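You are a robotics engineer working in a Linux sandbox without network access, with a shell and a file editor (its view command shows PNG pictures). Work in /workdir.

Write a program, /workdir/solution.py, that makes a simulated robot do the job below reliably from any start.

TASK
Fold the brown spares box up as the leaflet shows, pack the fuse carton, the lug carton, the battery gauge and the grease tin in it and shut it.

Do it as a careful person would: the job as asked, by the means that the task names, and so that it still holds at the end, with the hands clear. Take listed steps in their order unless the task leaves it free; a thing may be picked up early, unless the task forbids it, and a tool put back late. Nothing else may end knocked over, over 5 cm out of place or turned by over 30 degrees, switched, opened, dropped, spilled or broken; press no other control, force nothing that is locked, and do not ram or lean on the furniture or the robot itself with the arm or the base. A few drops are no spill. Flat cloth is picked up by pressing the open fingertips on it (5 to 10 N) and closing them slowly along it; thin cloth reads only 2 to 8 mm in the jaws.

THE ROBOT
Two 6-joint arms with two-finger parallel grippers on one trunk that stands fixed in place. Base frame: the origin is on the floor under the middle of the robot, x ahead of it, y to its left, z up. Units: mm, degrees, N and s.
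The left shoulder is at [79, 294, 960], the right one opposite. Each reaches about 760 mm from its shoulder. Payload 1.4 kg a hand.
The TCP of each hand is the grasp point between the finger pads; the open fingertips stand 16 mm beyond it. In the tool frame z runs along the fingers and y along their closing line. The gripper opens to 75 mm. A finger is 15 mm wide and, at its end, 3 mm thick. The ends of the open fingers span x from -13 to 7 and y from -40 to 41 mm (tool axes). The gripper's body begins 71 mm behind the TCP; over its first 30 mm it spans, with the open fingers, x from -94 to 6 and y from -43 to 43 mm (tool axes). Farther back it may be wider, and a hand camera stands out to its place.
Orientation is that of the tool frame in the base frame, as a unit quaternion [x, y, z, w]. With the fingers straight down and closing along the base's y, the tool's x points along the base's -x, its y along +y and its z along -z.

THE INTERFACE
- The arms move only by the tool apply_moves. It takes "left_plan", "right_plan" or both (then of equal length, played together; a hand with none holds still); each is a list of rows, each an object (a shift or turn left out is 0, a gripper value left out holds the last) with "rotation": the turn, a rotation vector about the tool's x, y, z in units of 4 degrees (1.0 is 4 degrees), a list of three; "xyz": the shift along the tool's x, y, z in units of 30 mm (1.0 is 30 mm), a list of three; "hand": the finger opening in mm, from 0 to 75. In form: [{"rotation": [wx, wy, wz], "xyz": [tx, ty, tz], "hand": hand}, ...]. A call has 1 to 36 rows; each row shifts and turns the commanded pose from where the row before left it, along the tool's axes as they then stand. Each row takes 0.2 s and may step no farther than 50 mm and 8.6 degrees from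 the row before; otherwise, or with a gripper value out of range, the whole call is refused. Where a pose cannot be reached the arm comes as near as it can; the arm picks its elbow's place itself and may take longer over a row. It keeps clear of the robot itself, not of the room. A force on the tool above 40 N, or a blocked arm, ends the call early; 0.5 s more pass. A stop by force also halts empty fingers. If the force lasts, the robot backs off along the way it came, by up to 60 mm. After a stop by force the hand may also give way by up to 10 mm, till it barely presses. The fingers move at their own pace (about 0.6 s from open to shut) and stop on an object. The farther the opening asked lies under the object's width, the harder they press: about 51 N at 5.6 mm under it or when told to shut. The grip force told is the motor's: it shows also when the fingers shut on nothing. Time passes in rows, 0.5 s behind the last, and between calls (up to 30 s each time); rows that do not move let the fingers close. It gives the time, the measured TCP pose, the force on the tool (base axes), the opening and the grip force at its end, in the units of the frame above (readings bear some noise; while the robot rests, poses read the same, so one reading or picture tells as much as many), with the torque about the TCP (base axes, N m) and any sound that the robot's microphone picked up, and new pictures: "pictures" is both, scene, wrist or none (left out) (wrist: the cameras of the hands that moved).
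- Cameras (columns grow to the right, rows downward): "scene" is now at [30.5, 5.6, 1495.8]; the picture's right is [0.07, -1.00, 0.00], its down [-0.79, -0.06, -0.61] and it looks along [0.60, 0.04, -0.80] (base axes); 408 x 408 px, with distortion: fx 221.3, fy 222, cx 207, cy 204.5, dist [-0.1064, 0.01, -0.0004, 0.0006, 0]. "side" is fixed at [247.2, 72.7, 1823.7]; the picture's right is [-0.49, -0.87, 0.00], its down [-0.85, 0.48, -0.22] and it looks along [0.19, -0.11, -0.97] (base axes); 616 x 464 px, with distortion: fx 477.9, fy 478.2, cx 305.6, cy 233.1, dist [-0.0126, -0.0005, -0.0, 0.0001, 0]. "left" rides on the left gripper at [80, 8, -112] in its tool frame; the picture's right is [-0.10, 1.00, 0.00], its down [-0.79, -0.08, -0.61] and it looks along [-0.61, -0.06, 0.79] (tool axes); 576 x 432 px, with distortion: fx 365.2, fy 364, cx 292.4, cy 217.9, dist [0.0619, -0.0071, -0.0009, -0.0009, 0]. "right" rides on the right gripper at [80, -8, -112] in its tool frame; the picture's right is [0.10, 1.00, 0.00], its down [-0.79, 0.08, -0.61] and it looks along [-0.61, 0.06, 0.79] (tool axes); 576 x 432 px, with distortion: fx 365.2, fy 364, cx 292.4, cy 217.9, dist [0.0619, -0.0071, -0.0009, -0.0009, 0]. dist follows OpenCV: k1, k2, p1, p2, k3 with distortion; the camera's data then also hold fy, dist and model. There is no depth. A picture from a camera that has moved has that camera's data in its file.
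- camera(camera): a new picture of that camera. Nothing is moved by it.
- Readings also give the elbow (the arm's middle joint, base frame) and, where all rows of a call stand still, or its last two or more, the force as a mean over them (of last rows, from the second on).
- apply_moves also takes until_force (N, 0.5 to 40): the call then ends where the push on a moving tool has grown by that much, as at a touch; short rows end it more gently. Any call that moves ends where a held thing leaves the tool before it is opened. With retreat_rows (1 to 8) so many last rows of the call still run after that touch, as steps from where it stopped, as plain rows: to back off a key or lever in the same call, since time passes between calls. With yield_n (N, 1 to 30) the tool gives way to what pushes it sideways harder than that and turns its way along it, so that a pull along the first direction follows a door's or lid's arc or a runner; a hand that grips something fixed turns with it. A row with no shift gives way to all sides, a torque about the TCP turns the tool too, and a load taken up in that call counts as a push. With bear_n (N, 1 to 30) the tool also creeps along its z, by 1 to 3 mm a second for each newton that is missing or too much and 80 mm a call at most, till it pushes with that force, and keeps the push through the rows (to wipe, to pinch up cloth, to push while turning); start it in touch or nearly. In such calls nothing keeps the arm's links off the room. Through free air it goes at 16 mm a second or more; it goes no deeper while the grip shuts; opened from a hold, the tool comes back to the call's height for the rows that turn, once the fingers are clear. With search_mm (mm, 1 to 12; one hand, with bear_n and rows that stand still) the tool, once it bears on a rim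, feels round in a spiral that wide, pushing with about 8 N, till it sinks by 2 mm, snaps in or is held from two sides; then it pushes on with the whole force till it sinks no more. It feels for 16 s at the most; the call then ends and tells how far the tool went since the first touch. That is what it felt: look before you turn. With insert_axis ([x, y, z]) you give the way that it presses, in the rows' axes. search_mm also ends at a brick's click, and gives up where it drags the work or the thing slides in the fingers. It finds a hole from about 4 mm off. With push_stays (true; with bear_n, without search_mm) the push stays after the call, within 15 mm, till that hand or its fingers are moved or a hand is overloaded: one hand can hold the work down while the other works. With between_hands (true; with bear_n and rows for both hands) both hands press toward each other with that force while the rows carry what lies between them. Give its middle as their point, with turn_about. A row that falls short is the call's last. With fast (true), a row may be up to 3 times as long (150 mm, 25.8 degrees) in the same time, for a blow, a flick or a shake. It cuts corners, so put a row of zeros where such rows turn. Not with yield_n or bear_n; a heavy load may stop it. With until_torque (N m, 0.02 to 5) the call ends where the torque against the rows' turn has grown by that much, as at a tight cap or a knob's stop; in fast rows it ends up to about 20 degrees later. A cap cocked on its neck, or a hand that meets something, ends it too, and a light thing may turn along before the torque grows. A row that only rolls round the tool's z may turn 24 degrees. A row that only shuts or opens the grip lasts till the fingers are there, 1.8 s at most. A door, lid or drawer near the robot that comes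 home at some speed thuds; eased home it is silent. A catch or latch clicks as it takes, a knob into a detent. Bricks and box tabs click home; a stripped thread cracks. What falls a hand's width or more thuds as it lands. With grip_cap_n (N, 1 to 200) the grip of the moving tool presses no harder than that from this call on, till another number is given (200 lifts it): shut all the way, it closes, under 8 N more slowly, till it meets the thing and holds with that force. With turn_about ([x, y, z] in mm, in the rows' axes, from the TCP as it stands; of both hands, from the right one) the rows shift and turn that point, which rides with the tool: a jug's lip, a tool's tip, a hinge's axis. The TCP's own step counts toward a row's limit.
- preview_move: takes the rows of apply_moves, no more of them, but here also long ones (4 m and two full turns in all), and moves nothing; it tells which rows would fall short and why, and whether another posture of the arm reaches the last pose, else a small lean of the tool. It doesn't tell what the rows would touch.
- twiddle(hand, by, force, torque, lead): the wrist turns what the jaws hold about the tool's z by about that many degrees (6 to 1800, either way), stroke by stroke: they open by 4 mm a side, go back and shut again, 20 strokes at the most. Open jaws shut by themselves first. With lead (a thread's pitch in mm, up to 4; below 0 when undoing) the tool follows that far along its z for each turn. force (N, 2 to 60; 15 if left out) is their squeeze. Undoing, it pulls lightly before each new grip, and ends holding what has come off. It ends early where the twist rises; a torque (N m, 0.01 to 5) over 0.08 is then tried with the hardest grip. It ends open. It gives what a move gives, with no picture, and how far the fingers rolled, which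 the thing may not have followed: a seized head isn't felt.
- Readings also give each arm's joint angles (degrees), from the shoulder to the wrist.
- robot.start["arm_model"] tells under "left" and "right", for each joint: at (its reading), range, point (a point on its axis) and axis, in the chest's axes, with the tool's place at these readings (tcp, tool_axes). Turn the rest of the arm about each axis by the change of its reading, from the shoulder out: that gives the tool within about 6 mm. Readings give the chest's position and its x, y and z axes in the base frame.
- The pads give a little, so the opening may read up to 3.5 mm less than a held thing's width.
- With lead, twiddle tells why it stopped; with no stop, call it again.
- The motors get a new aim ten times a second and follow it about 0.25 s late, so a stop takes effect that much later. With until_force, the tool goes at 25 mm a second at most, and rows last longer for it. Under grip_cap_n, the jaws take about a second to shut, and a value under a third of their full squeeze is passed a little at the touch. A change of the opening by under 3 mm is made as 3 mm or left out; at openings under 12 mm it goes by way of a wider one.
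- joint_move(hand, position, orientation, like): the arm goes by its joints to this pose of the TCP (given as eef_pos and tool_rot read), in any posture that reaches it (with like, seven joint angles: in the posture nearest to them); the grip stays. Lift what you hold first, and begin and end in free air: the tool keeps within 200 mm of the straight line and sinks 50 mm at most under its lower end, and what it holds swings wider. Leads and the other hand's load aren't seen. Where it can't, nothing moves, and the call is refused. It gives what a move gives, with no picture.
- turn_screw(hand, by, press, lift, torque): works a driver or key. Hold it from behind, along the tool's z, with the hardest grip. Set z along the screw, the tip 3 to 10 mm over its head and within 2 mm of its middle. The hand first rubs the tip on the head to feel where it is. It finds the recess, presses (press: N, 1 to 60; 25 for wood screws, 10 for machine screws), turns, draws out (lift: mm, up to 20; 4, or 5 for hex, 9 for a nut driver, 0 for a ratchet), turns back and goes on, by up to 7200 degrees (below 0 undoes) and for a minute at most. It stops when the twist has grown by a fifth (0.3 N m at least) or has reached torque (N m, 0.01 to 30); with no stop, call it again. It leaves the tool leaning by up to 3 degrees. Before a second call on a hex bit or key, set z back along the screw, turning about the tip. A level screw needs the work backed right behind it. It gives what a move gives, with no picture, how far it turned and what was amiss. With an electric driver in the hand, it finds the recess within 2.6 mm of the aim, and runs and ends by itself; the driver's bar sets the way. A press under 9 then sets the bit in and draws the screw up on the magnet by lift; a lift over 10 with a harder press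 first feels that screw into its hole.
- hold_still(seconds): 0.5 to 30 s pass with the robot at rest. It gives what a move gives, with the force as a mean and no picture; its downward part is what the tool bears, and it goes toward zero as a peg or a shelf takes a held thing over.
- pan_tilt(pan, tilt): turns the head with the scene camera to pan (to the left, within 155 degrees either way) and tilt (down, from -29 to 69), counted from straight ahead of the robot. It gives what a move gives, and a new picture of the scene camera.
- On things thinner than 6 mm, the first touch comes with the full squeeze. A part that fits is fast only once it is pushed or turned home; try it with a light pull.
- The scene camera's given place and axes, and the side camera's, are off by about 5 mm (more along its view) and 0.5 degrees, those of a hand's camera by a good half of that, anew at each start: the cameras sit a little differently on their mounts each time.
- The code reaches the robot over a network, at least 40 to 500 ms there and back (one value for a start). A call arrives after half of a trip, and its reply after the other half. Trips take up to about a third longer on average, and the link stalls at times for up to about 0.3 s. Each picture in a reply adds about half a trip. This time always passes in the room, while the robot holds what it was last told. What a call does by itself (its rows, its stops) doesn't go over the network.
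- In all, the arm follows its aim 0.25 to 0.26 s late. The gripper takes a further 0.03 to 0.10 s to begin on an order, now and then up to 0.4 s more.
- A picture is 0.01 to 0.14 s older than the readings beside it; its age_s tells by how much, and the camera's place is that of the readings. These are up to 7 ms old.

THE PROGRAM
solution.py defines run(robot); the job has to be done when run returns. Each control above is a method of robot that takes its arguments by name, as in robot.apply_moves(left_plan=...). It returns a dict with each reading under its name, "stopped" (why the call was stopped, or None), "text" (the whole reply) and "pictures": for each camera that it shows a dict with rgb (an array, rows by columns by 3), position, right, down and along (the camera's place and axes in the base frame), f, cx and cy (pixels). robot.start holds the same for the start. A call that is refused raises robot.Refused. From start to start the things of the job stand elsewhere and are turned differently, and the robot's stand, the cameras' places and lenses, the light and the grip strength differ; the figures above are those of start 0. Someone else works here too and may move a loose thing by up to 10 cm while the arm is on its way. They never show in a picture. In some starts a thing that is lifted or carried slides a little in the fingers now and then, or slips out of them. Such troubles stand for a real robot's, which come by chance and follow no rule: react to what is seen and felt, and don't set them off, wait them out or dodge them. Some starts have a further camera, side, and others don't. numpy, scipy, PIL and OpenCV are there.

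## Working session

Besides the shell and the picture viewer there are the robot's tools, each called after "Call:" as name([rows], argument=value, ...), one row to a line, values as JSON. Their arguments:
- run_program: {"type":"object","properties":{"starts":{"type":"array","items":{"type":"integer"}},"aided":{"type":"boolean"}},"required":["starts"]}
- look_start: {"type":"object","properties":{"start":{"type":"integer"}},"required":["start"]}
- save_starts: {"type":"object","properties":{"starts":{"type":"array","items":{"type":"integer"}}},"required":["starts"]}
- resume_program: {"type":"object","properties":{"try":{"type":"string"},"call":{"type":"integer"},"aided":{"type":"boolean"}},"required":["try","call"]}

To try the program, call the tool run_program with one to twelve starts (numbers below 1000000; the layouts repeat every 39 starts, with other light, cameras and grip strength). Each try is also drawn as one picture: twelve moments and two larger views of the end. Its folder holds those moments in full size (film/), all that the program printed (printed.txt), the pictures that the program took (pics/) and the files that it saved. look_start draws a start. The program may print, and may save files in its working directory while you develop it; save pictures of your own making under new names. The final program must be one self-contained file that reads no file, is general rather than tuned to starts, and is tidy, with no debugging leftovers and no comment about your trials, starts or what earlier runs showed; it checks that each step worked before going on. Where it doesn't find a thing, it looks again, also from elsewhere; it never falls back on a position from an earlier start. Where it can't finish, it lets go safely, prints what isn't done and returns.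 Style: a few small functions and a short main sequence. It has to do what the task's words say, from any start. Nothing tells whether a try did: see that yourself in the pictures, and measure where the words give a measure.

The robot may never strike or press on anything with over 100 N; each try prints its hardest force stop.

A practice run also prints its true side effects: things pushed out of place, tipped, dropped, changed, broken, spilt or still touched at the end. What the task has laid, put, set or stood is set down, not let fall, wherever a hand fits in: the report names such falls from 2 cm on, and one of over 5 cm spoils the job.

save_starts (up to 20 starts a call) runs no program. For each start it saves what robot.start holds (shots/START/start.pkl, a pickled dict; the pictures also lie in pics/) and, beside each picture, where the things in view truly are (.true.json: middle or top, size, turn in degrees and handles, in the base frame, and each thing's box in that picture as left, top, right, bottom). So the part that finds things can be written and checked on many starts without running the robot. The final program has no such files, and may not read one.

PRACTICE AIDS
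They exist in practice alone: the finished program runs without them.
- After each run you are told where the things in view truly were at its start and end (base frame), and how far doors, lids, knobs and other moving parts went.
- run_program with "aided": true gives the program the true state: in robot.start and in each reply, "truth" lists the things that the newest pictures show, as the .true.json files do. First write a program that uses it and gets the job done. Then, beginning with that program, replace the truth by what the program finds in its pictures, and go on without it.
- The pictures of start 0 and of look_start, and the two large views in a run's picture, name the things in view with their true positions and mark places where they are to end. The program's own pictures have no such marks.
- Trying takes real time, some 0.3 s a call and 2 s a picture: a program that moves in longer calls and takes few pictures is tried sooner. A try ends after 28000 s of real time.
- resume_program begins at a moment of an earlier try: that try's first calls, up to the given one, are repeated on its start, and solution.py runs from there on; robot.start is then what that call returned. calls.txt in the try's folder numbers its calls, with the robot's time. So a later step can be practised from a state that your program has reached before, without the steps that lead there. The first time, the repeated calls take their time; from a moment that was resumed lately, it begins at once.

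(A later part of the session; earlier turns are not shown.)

Call:
run_program(starts=[2,3,4,8,12,17], aided=true)

```text
start 2: the program ran to its end; ended at 69 s after 27 calls; force stops 0; side effects: none; picture: runs/064_start2/film.png
truly, at the start (base frame, mm): brown spares box middle [439.0, 100.0, 741.0], turned -156.0 degrees; fuse carton middle [561.0, 364.0, 749.0], turned -77.0 degrees; brown spares box inside top [439.0, 98.0, 743.0], turned -156.0 degrees; lug carton middle [405.0, 357.0, 750.0], turned -117.0 degrees; battery gauge middle [330.0, -270.0, 750.0], turned 120.0 degrees; grease tin middle [483.0, -333.0, 749.0], turned 4.0 degrees; brown spares box inner wall middle [376.0, 242.0, 741.0], turned to 0.0 degrees (shut 90.0, open 0.0); brown spares box wall top middle [387.0, 217.0, 741.0], turned to -0.0 degrees (shut 90.0, open 0.0); brown spares box front wall middle [398.0, 192.0, 741.0], turned to -0.0 degrees (shut 90.0, open 0.0); brown spares box right front ear middle [287.0, 145.0, 741.0], turned to -0.0 degrees (shut 90.0, open 0.0); brown spares box right back ear middle [369.0, -40.0, 741.0], turned to 0.0 degrees (shut 90.0, open 0.0); brown spares box right side middle [328.0, 51.0, 741.0], turned to 0.0 degrees (shut 90.0, open 0.0); brown spares box right lid wing middle [419.0, -127.0, 741.0], turned to 0.0 degrees (shut 90.0, open 0.0); brown spares box left front ear middle [508.0, 242.0, 741.0], turned to -0.0 degrees (shut 90.0, open 0.0); brown spares box left side middle [549.0, 149.0, 741.0], turned to 0.0 degrees (shut 90.0, open 0.0); brown spares box back wall middle [480.0, 8.0, 741.0], turned to -0.0 degrees (shut 90.0, open 0.0)
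truly, at the end (base frame, mm): brown spares box middle [439.0, 100.0, 741.0], turned -156.0 degrees; fuse carton middle [561.0, 364.0, 749.0], turned -77.0 degrees; brown spares box inside top [439.0, 98.0, 743.0], turned -156.0 degrees; lug carton middle [405.0, 357.0, 750.0], turned -117.0 degrees; battery gauge middle [330.0, -270.0, 750.0], turned 120.0 degrees; grease tin middle [483.0, -333.0, 749.0], turned 4.0 degrees; brown spares box right front ear middle [287.0, 145.0, 741.0], turned to -0.0 degrees (shut 90.0, open 0.0); brown spares box inner wall middle [376.0, 242.0, 741.0], turned to 0.0 degrees (shut 90.0, open 0.0); brown spares box wall top middle [387.0, 217.0, 741.0], turned to -0.0 degrees (shut 90.0, open 0.0); brown spares box front wall middle [398.0, 192.0, 741.0], turned to -0.0 degrees (shut 90.0, open 0.0); brown spares box right side middle [328.0, 51.0, 741.0], turned to 0.0 degrees (shut 90.0, open 0.0); brown spares box left front ear middle [508.0, 242.0, 741.0], turned to -0.0 degrees (shut 90.0, open 0.0); brown spares box right back ear middle [369.0, -40.0, 741.0], turned to 0.0 degrees (shut 90.0, open 0.0); brown spares box back wall middle [480.0, 8.0, 741.0], turned to -0.0 degrees (shut 90.0, open 0.0); brown spares box left side middle [549.0, 149.0, 741.0], turned to 0.0 degrees (shut 90.0, open 0.0); brown spares box right lid wing middle [419.0, -127.0, 741.0], turned to 0.0 degrees (shut 90.0, open 0.0)
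truly, parts that move: brown spares box inner wall turns from 90 (shut) to 0 (open) degrees: 0 at the start, 0 to 0 on the way, 0 at the end; brown spares box wall top turns from 90 (shut) to 0 (open) degrees: -0 at the start, -0 to -0 on the way, -0 at the end; brown spares box front wall turns from 90 (shut) to 0 (open) degrees: -0 at the start, -0 to -0 on the way, -0 at the end; brown spares box right front ear turns from 90 (shut) to 0 (open) degrees: -0 at the start, -0 to -0 on the way, -0 at the end; brown spares box right back ear turns from 90 (shut) to 0 (open) degrees: 0 at the start, 0 to 0 on the way, 0 at the end; brown spares box right side turns from 90 (shut) to 0 (open) degrees: 0 at the start, 0 to 0 on the way, 0 at the end; brown spares box right lid wing turns from 90 (shut) to 0 (open) degrees: 0 at the start, 0 to 0 on the way, 0 at the end; brown spares box left front ear turns from 90 (shut) to 0 (open) degrees: -0 at the start, -0 to -0 on the way, -0 at the end

start 3: the program ran to its end; ended at 1446 s after 553 calls; force stops 0; side effects: none; picture: runs/064_start3/film.png
truly, at the start (base frame, mm): brown spares box middle [395.0, 60.0, 741.0], turned 11.0 degrees; fuse carton middle [478.0, 471.0, 749.0], turned -136.0 degrees; brown spares box inside top [394.0, 62.0, 743.0], turned 11.0 degrees; lug carton middle [299.0, 533.0, 750.0], turned -26.0 degrees; battery gauge middle [371.0, -257.0, 750.0], turned 48.0 degrees; grease tin middle [263.0, -168.0, 749.0], turned -119.0 degrees; brown spares box left front ear middle [297.0, -64.0, 741.0], turned to -0.0 degrees (shut 90.0, open 0.0); brown spares box left side middle [276.0, 37.0, 741.0], turned to 0.0 degrees (shut 90.0, open 0.0); brown spares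 box lid middle [356.0, 253.0, 741.0], turned to 0.0 degrees (shut 90.0, open 0.0); brown spares box left lid wing middle [247.0, 234.0, 741.0], turned to 0.0 degrees (shut 90.0, open 0.0); brown spares box lid flap middle [338.0, 342.0, 741.0], turned to 0.0 degrees (shut 90.0, open 0.0); brown spares box back wall middle [375.0, 159.0, 741.0], turned to -0.0 degrees (shut 90.0, open 0.0); brown spares box left back ear middle [257.0, 135.0, 741.0], turned to 0.0 degrees (shut 90.0, open 0.0); brown spares box front wall middle [415.0, -38.0, 741.0], turned to -0.0 degrees (shut 90.0, open 0.0); brown spares box wall top middle [420.0, -65.0, 741.0], turned to -0.0 degrees (shut 90.0, open 0.0); brown spares box right lid wing middle [464.0, 278.0, 741.0], turned to 0.0 degrees (shut 90.0, open 0.0)
truly, at the end (base frame, mm): brown spares box middle [331.0, 98.0, 741.0], turned -175.0 degrees; fuse carton middle [478.0, 471.0, 749.0], turned -136.0 degrees; brown spares box inside top [332.0, 96.0, 743.0], turned -175.0 degrees; lug carton middle [299.0, 533.0, 750.0], turned -26.0 degrees; battery gauge middle [327.0, -449.0, 750.0], turned 0.0 degrees; grease tin middle [423.0, -415.0, 749.0], turned 150.0 degrees; brown spares box inner wall middle [319.0, 241.0, 768.0], turned to 0.5 degrees (shut 90.0, open 0.0); brown spares box wall top middle [320.0, 224.0, 747.0], turned to 47.7 degrees (shut 90.0, open 0.0); brown spares box front wall middle [322.0, 198.0, 743.0], turned to 2.9 degrees (shut 90.0, open 0.0); brown spares box right front ear middle [256.0, 167.0, 767.0], turned to 84.4 degrees (shut 90.0, open 0.0); brown spares box lid flap middle [357.0, -188.0, 742.0], turned to 0.3 degrees (shut 90.0, open 0.0); brown spares box left front ear middle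 [391.0, 176.0, 765.0], turned to 91.8 degrees (shut 90.0, open 0.0); brown spares box right lid wing middle [239.0, -110.0, 742.0], turned to 0.2 degrees (shut 90.0, open 0.0)
truly, parts that move: brown spares box left front ear turns from 90 (shut) to 0 (open) degrees: -0 at the start, -53.5 to 154 on the way, 91.8 at the end; brown spares box left side turns from 90 (shut) to 0 (open) degrees: 0 at the start, 0 to 154.6 on the way, 91.6 at the end; brown spares box lid turns from 90 (shut) to 0 (open) degrees: 0 at the start, -1.1 to 3.6 on the way, -0.1 at the end; brown spares box left lid wing turns from 90 (shut) to 0 (open) degrees: 0 at the start, 0 to 0.4 on the way, 0.3 at the end; brown spares box lid flap turns from 90 (shut) to 0 (open) degrees: 0 at the start, 0 to 0.5 on the way, 0.3 at the end; brown spares box back wall turns from 90 (shut) to 0 (open) degrees: -0 at the start, -4.7 to 8.9 on the way, 0.1 at the end; brown spares box left back ear turns from 90 (shut) to 0 (open) degrees: 0 at the start, -53.9 to 153.2 on the way, 84.3 at the end; brown spares box front wall turns from 90 (shut) to 0 (open) degrees: -0 at the start, -1.2 to 2.9 on the way, 2.9 at the end

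start 4: the program ran to its end; ended at 1179 s after 441 calls; force stops 0; side effects: none; picture: runs/064_start4/film.png
truly, at the start (base frame, mm): brown spares box middle [499.0, 61.0, 741.0], turned -179.0 degrees; fuse carton middle [437.0, 458.0, 749.0], turned -142.0 degrees; brown spares box inside top [499.0, 59.0, 743.0], turned -179.0 degrees; lug carton middle [388.0, 312.0, 750.0], turned -87.0 degrees; battery gauge middle [380.0, -229.0, 750.0], turned -163.0 degrees; grease tin middle [493.0, -338.0, 749.0], turned 16.0 degrees; brown spares box right back ear middle [380.0, -41.0, 741.0], turned to 0.0 degrees (shut 90.0, open 0.0); brown spares box right lid wing middle [391.0, -140.0, 741.0], turned to 0.0 degrees (shut 90.0, open 0.0); brown spares box right side middle [378.0, 60.0, 741.0], turned to 0.0 degrees (shut 90.0, open 0.0); brown spares box right front ear middle [377.0, 162.0, 741.0], turned to -0.0 degrees (shut 90.0, open 0.0); brown spares box lid middle [501.0, -135.0, 741.0], turned to 0.0 degrees (shut 90.0, open 0.0); brown spares box back wall middle [500.0, -40.0, 741.0], turned to -0.0 degrees (shut 90.0, open 0.0); brown spares box inner wall middle [497.0, 216.0, 741.0], turned to 0.0 degrees (shut 90.0, open 0.0); brown spares box lid flap middle [502.0, -226.0, 741.0], turned to 0.0 degrees (shut 90.0, open 0.0); brown spares box wall top middle [497.0, 189.0, 741.0], turned to -0.0 degrees (shut 90.0, open 0.0); brown spares box front wall middle [498.0, 162.0, 741.0], turned to -0.0 degrees (shut 90.0, open 0.0)
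truly, at the end (base frame, mm): brown spares box middle [370.0, 44.0, 741.0], turned 177.0 degrees; fuse carton middle [437.0, 458.0, 749.0], turned -142.0 degrees; brown spares box inside top [370.0, 43.0, 743.0], turned 177.0 degrees; lug carton middle [450.0, 576.0, 750.0], turned 0.0 degrees; battery gauge middle [409.0, -482.0, 750.0], turned 180.0 degrees; grease tin middle [493.0, -338.0, 749.0], turned 16.0 degrees; brown spares box lid flap middle [356.0, -243.0, 742.0], turned to 0.3 degrees (shut 90.0, open 0.0); brown spares box right lid wing middle [250.0, -150.0, 741.0], turned to -0.0 degrees (shut 90.0, open 0.0); brown spares box right front ear middle [307.0, 121.0, 765.0], turned to 89.6 degrees (shut 90.0, open 0.0); brown spares box lid middle [361.0, -152.0, 741.0], turned to -0.0 degrees (shut 90.0, open 0.0); brown spares box wall top middle [374.0, 118.0, 790.0], turned to 84.1 degrees (shut 90.0, open 0.0); brown spares box front wall middle [374.0, 121.0, 766.0], turned to 89.4 degrees (shut 90.0, open 0.0); brown spares box inner wall middle [374.0, 114.0, 767.0], turned to 95.0 degrees (shut 90.0, open 0.0)
truly, parts that move: brown spares box right back ear turns from 90 (shut) to 0 (open) degrees: 0 at the start, -51.9 to 154.2 on the way, 85.4 at the end; brown spares box right lid wing turns from 90 (shut) to 0 (open) degrees: 0 at the start, 0 to 0 on the way, -0 at the end; brown spares box right side turns from 90 (shut) to 0 (open) degrees: 0 at the start, 0 to 154.1 on the way, 90.3 at the end; brown spares box right front ear turns from 90 (shut) to 0 (open) degrees: -0 at the start, -51.5 to 154.2 on the way, 89.6 at the end; brown spares box lid turns from 90 (shut) to 0 (open) degrees: 0 at the start, -0.2 to 1.3 on the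 way, -0 at the end; brown spares box back wall turns from 90 (shut) to 0 (open) degrees: -0 at the start, -1.2 to 2.3 on the way, 0 at the end; brown spares box inner wall turns from 90 (shut) to 0 (open) degrees: 0 at the start, -1.3 to 107.1 on the way, 95 at the end; brown spares box lid flap turns from 90 (shut) to 0 (open) degrees: 0 at the start, 0 to 0.3 on the way, 0.3 at the end

start 8: the program ran to its end; ended at 2329 s after 880 calls; force stops 1, the hardest at 42 N; side effects: none; picture: runs/064_start8/film.png
truly, at the start (base frame, mm): brown spares box middle [422.0, 78.0, 741.0], turned -37.0 degrees; fuse carton middle [303.0, 544.0, 749.0], turned 173.0 degrees; brown spares box inside top [423.0, 79.0, 743.0], turned -37.0 degrees; lug carton middle [391.0, 525.0, 750.0], turned 90.0 degrees; battery gauge middle [343.0, -198.0, 750.0], turned -2.0 degrees; grease tin middle [547.0, -223.0, 749.0], turned -158.0 degrees; brown spares box left back ear middle [385.0, 230.0, 741.0], turned to 0.0 degrees (shut 90.0, open 0.0); brown spares box left side middle [325.0, 150.0, 741.0], turned to 0.0 degrees (shut 90.0, open 0.0); brown spares box left lid wing middle [452.0, 304.0, 741.0], turned to 0.0 degrees (shut 90.0, open 0.0); brown spares box left front ear middle [264.0, 67.0, 741.0], turned to -0.0 degrees (shut 90.0, open 0.0); brown spares box back wall middle [482.0, 159.0, 741.0], turned to -0.0 degrees (shut 90.0, open 0.0); brown spares box lid middle [539.0, 235.0, 741.0], turned to 0.0 degrees (shut 90.0, open 0.0); brown spares box front wall middle [362.0, -3.0, 741.0], turned to -0.0 degrees (shut 90.0, open 0.0); brown spares box wall top middle [345.0, -25.0, 741.0], turned to -0.0 degrees (shut 90.0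, open 0.0); brown spares box lid flap middle [593.0, 309.0, 741.0], turned to 0.0 degrees (shut 90.0, open 0.0); brown spares box inner wall middle [329.0, -47.0, 741.0], turned to 0.0 degrees (shut 90.0, open 0.0)
truly, at the end (base frame, mm): brown spares box middle [344.0, 31.0, 741.0], turned 2.0 degrees; fuse carton middle [301.0, 9.0, 752.0], turned 93.0 degrees; brown spares box inside top [344.0, 32.0, 743.0], turned 2.0 degrees; lug carton middle [385.0, 7.0, 753.0], turned -88.0 degrees; battery gauge middle [304.0, 77.0, 753.0], turned 2.0 degrees; grease tin middle [388.0, 75.0, 752.0], turned 2.0 degrees; brown spares box lid flap middle [338.0, 209.0, 916.0], turned to 47.4 degrees (shut 90.0, open 0.0); brown spares box left lid wing middle [248.0, 161.0, 848.0], turned to 90.9 degrees (shut 90.0, open 0.0); brown spares box lid middle [339.0, 178.0, 836.0], turned to 16.7 degrees (shut 90.0, open 0.0); brown spares box right lid wing middle [430.0, 168.0, 848.0], turned to 92.3 degrees (shut 90.0, open 0.0); brown spares box back wall middle [341.0, 125.0, 758.0], turned to 42.9 degrees (shut 90.0, open 0.0); brown spares box left back ear middle [272.0, 101.0, 766.0], turned to 90.0 degrees (shut 90.0, open 0.0)
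truly, parts that move: brown spares box left back ear turns from 90 (shut) to 0 (open) degrees: 0 at the start, -51.8 to 154.7 on the way, 90 at the end; brown spares box left side turns from 90 (shut) to 0 (open) degrees: 0 at the start, 0 to 154 on the way, 89.7 at the end; brown spares box left lid wing turns from 90 (shut) to 0 (open) degrees: 0 at the start, 0 to 157.1 on the way, 90.9 at the end; brown spares box left front ear turns from 90 (shut) to 0 (open) degrees: -0 at the start, -51.3 to 154.7 on the way, 89.6 at the end; brown spares box back wall turns from 90 (shut) to 0 (open) degrees: -0 at the start, -2 to 90.5 on the way, 42.9 at the end; brown spares box lid turns from 90 (shut) to 0 (open) degrees: 0 at the start, -1.2 to 36.8 on the way, 16.7 at the end; brown spares box front wall turns from 90 (shut) to 0 (open) degrees: -0 at the start, -0.7 to 90.7 on the way, 89.5 at the end; brown spares box wall top turns from 90 (shut) to 0 (open) degrees: -0 at the start, -0.1 to 97.8 on the way, 80.7 at the end

start 12: the program ran to its end; ended at 421 s after 170 calls; force stops 0; side effects: none; picture: runs/064_start12/film.png
truly, at the start (base frame, mm): brown spares box middle [452.0, -10.0, 741.0], turned 160.0 degrees; fuse carton middle [320.0, 346.0, 749.0], turned -150.0 degrees; brown spares box inside top [451.0, -12.0, 743.0], turned 160.0 degrees; lug carton middle [531.0, 390.0, 750.0], turned 166.0 degrees; battery gauge middle [582.0, -325.0, 750.0], turned -118.0 degrees; grease tin middle [401.0, -422.0, 749.0], turned 86.0 degrees; brown spares box right front ear middle [373.0, 126.0, 741.0], turned to -0.0 degrees (shut 90.0, open 0.0); brown spares box right side middle [338.0, 30.0, 741.0], turned to 0.0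 degrees (shut 90.0, open 0.0); brown spares box front wall middle [486.0, 85.0, 741.0], turned to -0.0 degrees (shut 90.0, open 0.0); brown spares box wall top middle [495.0, 110.0, 741.0], turned to -0.0 degrees (shut 90.0, open 0.0); brown spares box inner wall middle [504.0, 136.0, 741.0], turned to 0.0 degrees (shut 90.0, open 0.0); brown spares box right back ear middle [305.0, -64.0, 741.0], turned to 0.0 degrees (shut 90.0, open 0.0); brown spares box lid flap middle [355.0, -281.0, 741.0], turned to 0.0 degrees (shut 90.0, open 0.0); brown spares box back wall middle [418.0, -105.0, 741.0], turned to -0.0 degrees (shut 90.0, open 0.0); brown spares box right lid wing middle [281.0, -161.0, 741.0], turned to 0.0 degrees (shut 90.0, open 0.0); brown spares box left front ear middle [600.0, 46.0, 741.0], turned to -0.0 degrees (shut 90.0, open 0.0)
truly, at the end (base frame, mm): brown spares box middle [382.0, 38.0, 741.0], turned 179.0 degrees; fuse carton middle [320.0, 346.0, 749.0], turned -150.0 degrees; brown spares box inside top [382.0, 37.0, 743.0], turned 179.0 degrees; lug carton middle [531.0, 390.0, 750.0], turned 166.0 degrees; battery gauge middle [582.0, -325.0, 750.0], turned -118.0 degrees; grease tin middle [401.0, -422.0, 749.0], turned 86.0 degrees; brown spares box lid flap middle [378.0, -249.0, 742.0], turned to 0.1 degrees (shut 90.0, open 0.0); brown spares box inner wall middle [384.0, 193.0, 742.0], turned to -0.0 degrees (shut 90.0, open 0.0); brown spares box right lid wing middle [269.0, -160.0, 742.0], turned to 0.3 degrees (shut 90.0, open 0.0); brown spares box right front ear middle [272.0, 138.0, 765.0], turned to -30.9 degrees (shut 90.0, open 0.0); brown spares box wall top middle [384.0, 166.0, 742.0], turned to -0.0 degrees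 (shut 90.0, open 0.0); brown spares box lid middle [379.0, -158.0, 741.0], turned to -0.0 degrees (shut 90.0, open 0.0); brown spares box front wall middle [383.0, 139.0, 742.0], turned to 0.2 degrees (shut 90.0, open 0.0)
truly, parts that move: brown spares box right front ear turns from 90 (shut) to 0 (open) degrees: -0 at the start, -58.5 to -0 on the way, -30.9 at the end; brown spares box right side turns from 90 (shut) to 0 (open) degrees: 0 at the start, 0 to 154.6 on the way, 89.9 at the end; brown spares box front wall turns from 90 (shut) to 0 (open) degrees: -0 at the start, -0 to 0.5 on the way, 0.2 at the end; brown spares box wall top turns from 90 (shut) to 0 (open) degrees: -0 at the start, -0 to -0 on the way, -0 at the end; brown spares box inner wall turns from 90 (shut) to 0 (open) degrees: 0 at the start, 0 to 0 on the way, -0 at the end; brown spares box right back ear turns from 90 (shut) to 0 (open) degrees: 0 at the start, -58.5 to 0.2 on the way, -31.3 at the end; brown spares box lid flap turns from 90 (shut) to 0 (open) degrees: 0 at the start, 0 to 0.1 on the way, 0.1 at the end; brown spares box back wall turns from 90 (shut) to 0 (open) degrees: -0 at the start, -0.1 to 0.6 on the way, 0 at the end

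start 17: the program ran to its end; ended at 1467 s after 524 calls; force stops 1, the hardest at 40 N; side effects: none; picture: runs/064_start17/film.png
truly, at the start (base frame, mm): brown spares box middle [521.0, 92.0, 741.0], turned -166.0 degrees; fuse carton middle [490.0, 477.0, 749.0], turned 95.0 degrees; brown spares box inside top [522.0, 90.0, 743.0], turned -166.0 degrees; lug carton middle [646.0, 430.0, 750.0], turned 131.0 degrees; battery gauge middle [472.0, -341.0, 750.0], turned 127.0 degrees; grease tin middle [564.0, -354.0, 749.0], turned 141.0 degrees; brown spares box right front ear middle [379.0, 162.0, 741.0], turned to -0.0 degrees (shut 90.0, open 0.0); brown spares box inner wall middle [484.0, 242.0, 741.0], turned to 0.0 degrees (shut 90.0, open 0.0); brown spares box wall top middle [490.0, 216.0, 741.0], turned to -0.0 degrees (shut 90.0, open 0.0); brown spares box front wall middle [497.0, 189.0, 741.0], turned to -0.0 degrees (shut 90.0, open 0.0); brown spares box right side middle [404.0, 63.0, 741.0], turned to 0.0 degrees (shut 90.0, open 0.0); brown spares box right back ear middle [428.0, -35.0, 741.0], turned to 0.0 degrees (shut 90.0, open 0.0); brown spares box left front ear middle [613.0, 220.0, 741.0], turned to -0.0 degrees (shut 90.0, open 0.0); brown spares box back wall middle [545.0, -6.0, 741.0], turned to -0.0 degrees (shut 90.0, open 0.0); brown spares box left side middle [638.0, 121.0, 741.0], turned to 0.0 degrees (shut 90.0, open 0.0); brown spares box right lid wing middle [462.0, -128.0, 741.0], turned to 0.0 degrees (shut 90.0, open 0.0)
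truly, at the end (base frame, mm): brown spares box middle [517.0, -52.0, 742.0], turned -15.0 degrees; fuse carton middle [490.0, 477.0, 749.0], turned 95.0 degrees; brown spares box inside top [518.0, -50.0, 743.0], turned -15.0 degrees; lug carton middle [646.0, 430.0, 750.0], turned 131.0 degrees; battery gauge middle [472.0, -341.0, 750.0], turned 127.0 degrees; grease tin middle [564.0, -354.0, 749.0], turned 141.0 degrees; brown spares box inner wall middle [477.0, -201.0, 746.0], turned to -1.1 degrees (shut 90.0, open 0.0); brown spares box left lid wing middle [463.0, 169.0, 742.0], turned to 0.2 degrees (shut 90.0, open 0.0)
truly, parts that move: brown spares box right front ear turns from 90 (shut) to 0 (open) degrees: -0 at the start, -55.8 to 154.4 on the way, 92.2 at the end; brown spares box inner wall turns from 90 (shut) to 0 (open) degrees: 0 at the start, -1.8 to 0.9 on the way, -1.1 at the end; brown spares box wall top turns from 90 (shut) to 0 (open) degrees: -0 at the start, -0 to 9.2 on the way, 9.2 at the end; brown spares box front wall turns from 90 (shut) to 0 (open) degrees: -0 at the start, -0.2 to 0.8 on the way, 0.1 at the end; brown spares box right side turns from 90 (shut) to 0 (open) degrees: 0 at the start, 0 to 155.3 on the way, 88.4 at the end; brown spares box right back ear turns from 90 (shut) to 0 (open) degrees: 0 at the start, -56.3 to 150 on the way, 84.2 at the end; brown spares box left front ear turns from 90 (shut) to 0 (open) degrees: -0 at the start, -51.7 to 154.1 on the way, 85 at the end; brown spares box back wall turns from 90 (shut) to 0 (open) degrees: -0 at the start, -3.4 to 0.3 on the way, -0.2 at the end
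```

```bash
cd /workdir; ls; ls src dev; wc -l src/*.py
```

```text
dev
old
pics
runs
shots
solution.py
src
start0
dev:
S.py
__pycache__
avg.npy
avg.py
build.py
cal
ck
common.py
errfit.py
fitlog.py
fits.pkl
fric.py
kin.py
lib.py
lp.py
mont.py
o1.py
o2.py
o3.py
o4.py
o5.py
o6.py
off.py
offcal.py
p
pl.py
prev.pkl
prev.py
r2.py
r3.py
reach.py
rect.py
rl.py
stiff.py
t1.py
t10.py
t11.py
t12.py
t13.py
t14.py
t15.py
t16.py
t17.py
t18.py
t19.py
t2.py
t20.py
t21.py
t22.py
t23.py
t24.py
t3.py
t4.py
t5.py
t6.py
t7.py
t8.py
t9.py
tables.pkl
tips.py
u.py
v1.py
v2.py
v3.py
v4.py
v5.py
v6.py
v7.py
v8.py
vis.py

src:
a_geom.py
b_arm.py
c_box.py
d_see.py
e_find.py
f_plan.py
g_move.py
h_cal.py
i_fold.py
j_roll.py
k_items.py
l_pack.py
m_work.py
  179 src/a_geom.py
  163 src/b_arm.py
  129 src/c_box.py
  203 src/d_see.py
   68 src/e_find.py
  168 src/f_plan.py
   50 src/g_move.py
   71 src/h_cal.py
  267 src/i_fold.py
  213 src/j_roll.py
   81 src/k_items.py
  163 src/l_pack.py
   92 src/m_work.py
 1847 total
```

```bash
cd /workdir; cat dev/p; for s in 2 3 4; do echo "=== $s"; dev/p 250 064_start$s | tail -60; done
```

```text
#!/bin/bash
grep -v '^$' $(ls -d /workdir/runs/*${2} | tail -1)/printed.txt | sed 's/np.float64//g; s/array//g; s/np.int64//g; s/  */ /g' | cut -c1-${1:-200}
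=== 2
 S[439,100,-156]table 266.0 [684.8 -10. 740. ] 0.85
 !!27 left hand out of reach, approached as far as the arm can: row 16 (row 16: the arm would meet the robTraceback (most recent call last):
 File "solution.py", line 1967, in run
 try: trial(Counted(robot))
 ~~~~~^^^^^^^^^^^^^^^^
 File "solution.py", line 1974, in trial
 w=setup(robot,True); tasks=all_tasks(w); count={}
 File "solution.py", line 1931, in setup
 sightings,m=calibrate(w,a); E=[]
 ~~~~~~~~~^^^^^
 File "solution.py", line 1034, in calibrate
 travel(world, arm, step)
 ~~~~~~^^^^^^^^^^^^^^^^^^
 File "solution.py", line 951, in travel
 arm.go(*route(world, arm, goal, wide), pace=32 - .5 * wide)
 ~~~~~~^^^^^^^^^^^^^^^^^^^^^^^^^^^^^^^^^^^^^^^^^^^^^^^^^^^^^
 File "solution.py", line 300, in go
 play({self: steps}, pace)
 ~~~~^^^^^^^^^^^^^^^^^^^^^
 File "solution.py", line 339, in play
 stop = send(plans)
 File "solution.py", line 325, in send
 raise Trouble('a move was cut short: ' + ended)
<run_path>.Trouble: a move was cut short: out of reach
=== 3
 S[395,60,11]table 202.0 [556. 230. 740.] 0.82
left 12 0.35 off [-1. -0.8 -0.4 -1. 2.2 3.1] mount [ 0.9 1.5 -1.1 -0.4 0. -0.1] [ 0.4 -4.3 -0.1] res [1.3 0.8 1.8 0.4 0.3 0.2]
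right 12 0.61 off [-0.5 -0.9 -0.4 -1.9 -0.7 -1.2] mount [ 0.6 0.5 -3.1 0.1 -0.2 -0.3] [-8.5 4.4 -1. ] res [0.9 0.7 1.8 0.2 0.3 0.2]
 S[]
65 t181 DO lifting the left side l [ 0 -1] [] [ls=12] [ls=28] [ls=40] [395,61,13 ls=68] S[]
105 t262 DO folding the left side l [-118 0 -30 1] [] [lfe=-29 lbe=-30 ls=90] S[]
119 t320 ASIDE grease tin [ 416. -416. 0.] look_at [1. 2. 0.] 0.81 S[]
133 t360 SLIDE r -1 [364. 57. -1.] [] [357,60,-1] S[]
144 t385 DO lifting the right side l [-24 1] [] [rs=9] [353,60,-1 rs=24] [350,60,-2 rs=36] [345,61,-1 rs=65] S[]
184 t466 DO folding the right side l [118 0 0 -1] [] [342,59,0 rfe=-30 rbe=-30 rs=90] S[]
198 t523 DO folding the right front ear r [ 123 -108 75 1] [-60. 170. 3.] [] [rfe=85] S[]
218 t597 DO folding the right back ear l [123 108 -75 -1] [ -60. -100. 3.] [] [rbe=85] S[]
238 t672 ASIDE battery gauge [ 320. -448. 0.] look_at [-1. -5. 1.] 0.81 S[]
252 t710 SLIDE r 1 [ 484. -186. -90.] [] [491,-188,-90 rs=87] S[]
264 t743 SLIDE l -1 [ 324. 67. -165.] [] [326,69,-164] S[]
275 t772 DO folding the left front ear l [-123 -108 -75 -1] [ 60. 170. 3.] [] [lfe=85] S[]
295 t847 DO folding the left back ear r [-123 108 75 1] [ -60. -100. 3.] [] [lbe=84] S[]
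316 t927 DO lifting the top l [0 1] [] [324,75,-164 wt=5 lfe=92 ls=92] [322,81,-164] [322,85,-164 wt=8] [321,90,-164] [] S[]
365 t1013 DO lifting the top l [24 1] [] [321,83,-165] [319,89,-165 wt=10 ls=88] [316,96,-165 ls=85] [315,91,-165] [314,96,-164 ls=82] S[]
414 t1097 DO lifting the top l [24 1] [] [314,93,-165] [312,102,-165] [313,98,-165] [] [wt=12] S[]
463 t1183 DO rolling the front wall over l [-25 1 -15] [ 0. 62. 3.] [] [324,96,-171 wt=47 fw=2 lfe=89] S[]
493 t1271 DO rolling the front wall over l [ 0 1 -15] [-0. 62. 3.] [ls=85] [331,96,-175 lfe=92 ls=92] S[]
523 t1358 DO rolling the front wall over l [0 1 0] [-0. 62. 3.] [] [] S[]
553 t1446 DO rolling the front wall over l [0 1 0] [-0. 62. 3.]Traceback (most recent call last):
 File "solution.py", line 1967, in run
 try: trial(Counted(robot))
 ~~~~~^^^^^^^^^^^^^^^^
 File "solution.py", line 1979, in trial
 work(w,tasks); print(); show(w,'end',full=True)
 ~~~~^^^^^^^^^
 File "solution.py", line 1867, in work
 advance(world, pending)
 ~~~~~~~^^^^^^^^^^^^^^^^
 File "solution.py", line 1856, in advance
 note(world, move)
 ~~~~^^^^^^^^^^^^^
 File "solution.py", line 1977, in limited
 assert count[k]<(22 if k=='other' else 4)
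 ^^^^^^^^^^^^^^^^^^^^^^^^^^^^^^^^^^
AssertionError
=== 4
 S[499,61,-179]table 314.0 [724. 0. 740.] 0.87
left 12 0.54 off [ 0.8 -1. -0.2 2.1 -1.2 5.5] mount [ 1.8 1.9 -3.4 0. -0.1 -0.2] [11.2 -5.9 -3. ] res [0.9 0.7 0.6 0.4 0.3 0.2]
right 12 0.57 off [ 1. -1. -0.2 0.5 -2.1 0.6] mount [ 2.5 2.4 1.9 -0.2 -0.3 0. ] [ 8. -0.7 -1.6] res [0.8 1.3 1.3 0.5 0.4 0.2]
 S[]
60 t153 ASIDE lug carton [448. 576. 0.] look_at [-1. -0. 1.] 1.00 S[]
74 t188 ASIDE battery gauge [ 416. -480. 0.] look_at [2. 0. 1.] 0.79 S[]
88 t222 TOW l [500. 16. 743.] [-123. -4. 0.] S[397,59,-178]
95 t246 TOW l [399. 14. 743.] [-21. -7. 0.] S[382,52,-178]
102 t266 DO lifting the left side l [-24 1] [] [] [ls=6] [ls=21] [ls=35] [379,52,-179 ls=68] S[]
151 t368 DO folding the left side l [-118 0 15 -1] [] [369,53,-179 lfe=-33 lbe=-33 ls=88] S[]
165 t426 SLIDE r -1 [ 456. 172. -209.] [] [455,172,151] S[]
178 t462 DO lifting the right side l [24 -1] [] [rs=11] [rs=24] [rs=35] [458,171,151 rs=66] S[]
218 t544 DO folding the right side r [118 30 30 -1] [] [462,169,151 rfe=-28 rbe=-28 rs=89] S[]
234 t608 DO folding the right front ear l [ 122 -112 90 -1] [-60. 170. 3.] [] [rfe=85] S[]
254 t682 DO folding the right back ear l [122 112 -90 1] [-60. 170. 3.] [] [rbe=86] S[]
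274 t759 SLIDE r -1 [ 376. 61. -179.] [] [376,64,-180] S[]
287 t796 DO folding the left front ear l [-123 -108 -75 -1] [ 0. 170. 3.] [] [lfe=85 ls=90] S[]
307 t870 DO folding the left back ear r [-123 108 75 1] [ -0. -100. 3.] [] [lbe=86] S[]
327 t946 DO lifting the top l [-24 1] [] [wt=6] [377,61,-180] [379,61,180] [378,54,180 wt=10] [378,48,180 wt=12] S[]
377 t1032 DO rolling the front wall over l [0 1 0] [ 0. 62. 3.] [] *click [iw=95 wt=84 fw=89 rfe=90 lfe=90] S[]
397 t1087 DO lifting the left wing r [0 1] [] !!404 stopped in row 10 (right hand): the arm was blocked (hand on something outside); the commanded pose again: a move was cut short: stopped in row 10 (right hand): the arm was blocked (hand on somethin
408 t1111 DO lifting the left wing r [0 1] [lw=10] !!415 stopped in row 11 (right hand): the arm was blocked; the commanded pose is now the measured one again: a move was cut short: stopped in row 11 (right hand): the arm was blocked; the commanded p
420 t1136 DO lifting the left wing r [0 1] [lw=8] [lw=14] !!436 stopped in row 10 (right hand): the arm was blocked; the commanded pose is now the measured one again: a move was cut short: stopped in row 10 (right hand): the arm was blocked; the comm
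441 t1179 DO lifting the left wing r [0 1] Traceback (most recent call last):
 File "solution.py", line 1967, in run
 try: trial(Counted(robot))
 ~~~~~^^^^^^^^^^^^^^^^
 File "solution.py", line 1979, in trial
 work(w,tasks); print(); show(w,'end',full=True)
 ~~~~^^^^^^^^^
 File "solution.py", line 1867, in work
 advance(world, pending)
 ~~~~~~~^^^^^^^^^^^^^^^^
 File "solution.py", line 1856, in advance
 note(world, move)
 ~~~~^^^^^^^^^^^^^
 File "solution.py", line 1977, in limited
 assert count[k]<(22 if k=='other' else 4)
 ^^^^^^^^^^^^^^^^^^^^^^^^^^^^^^^^^^
AssertionError
```

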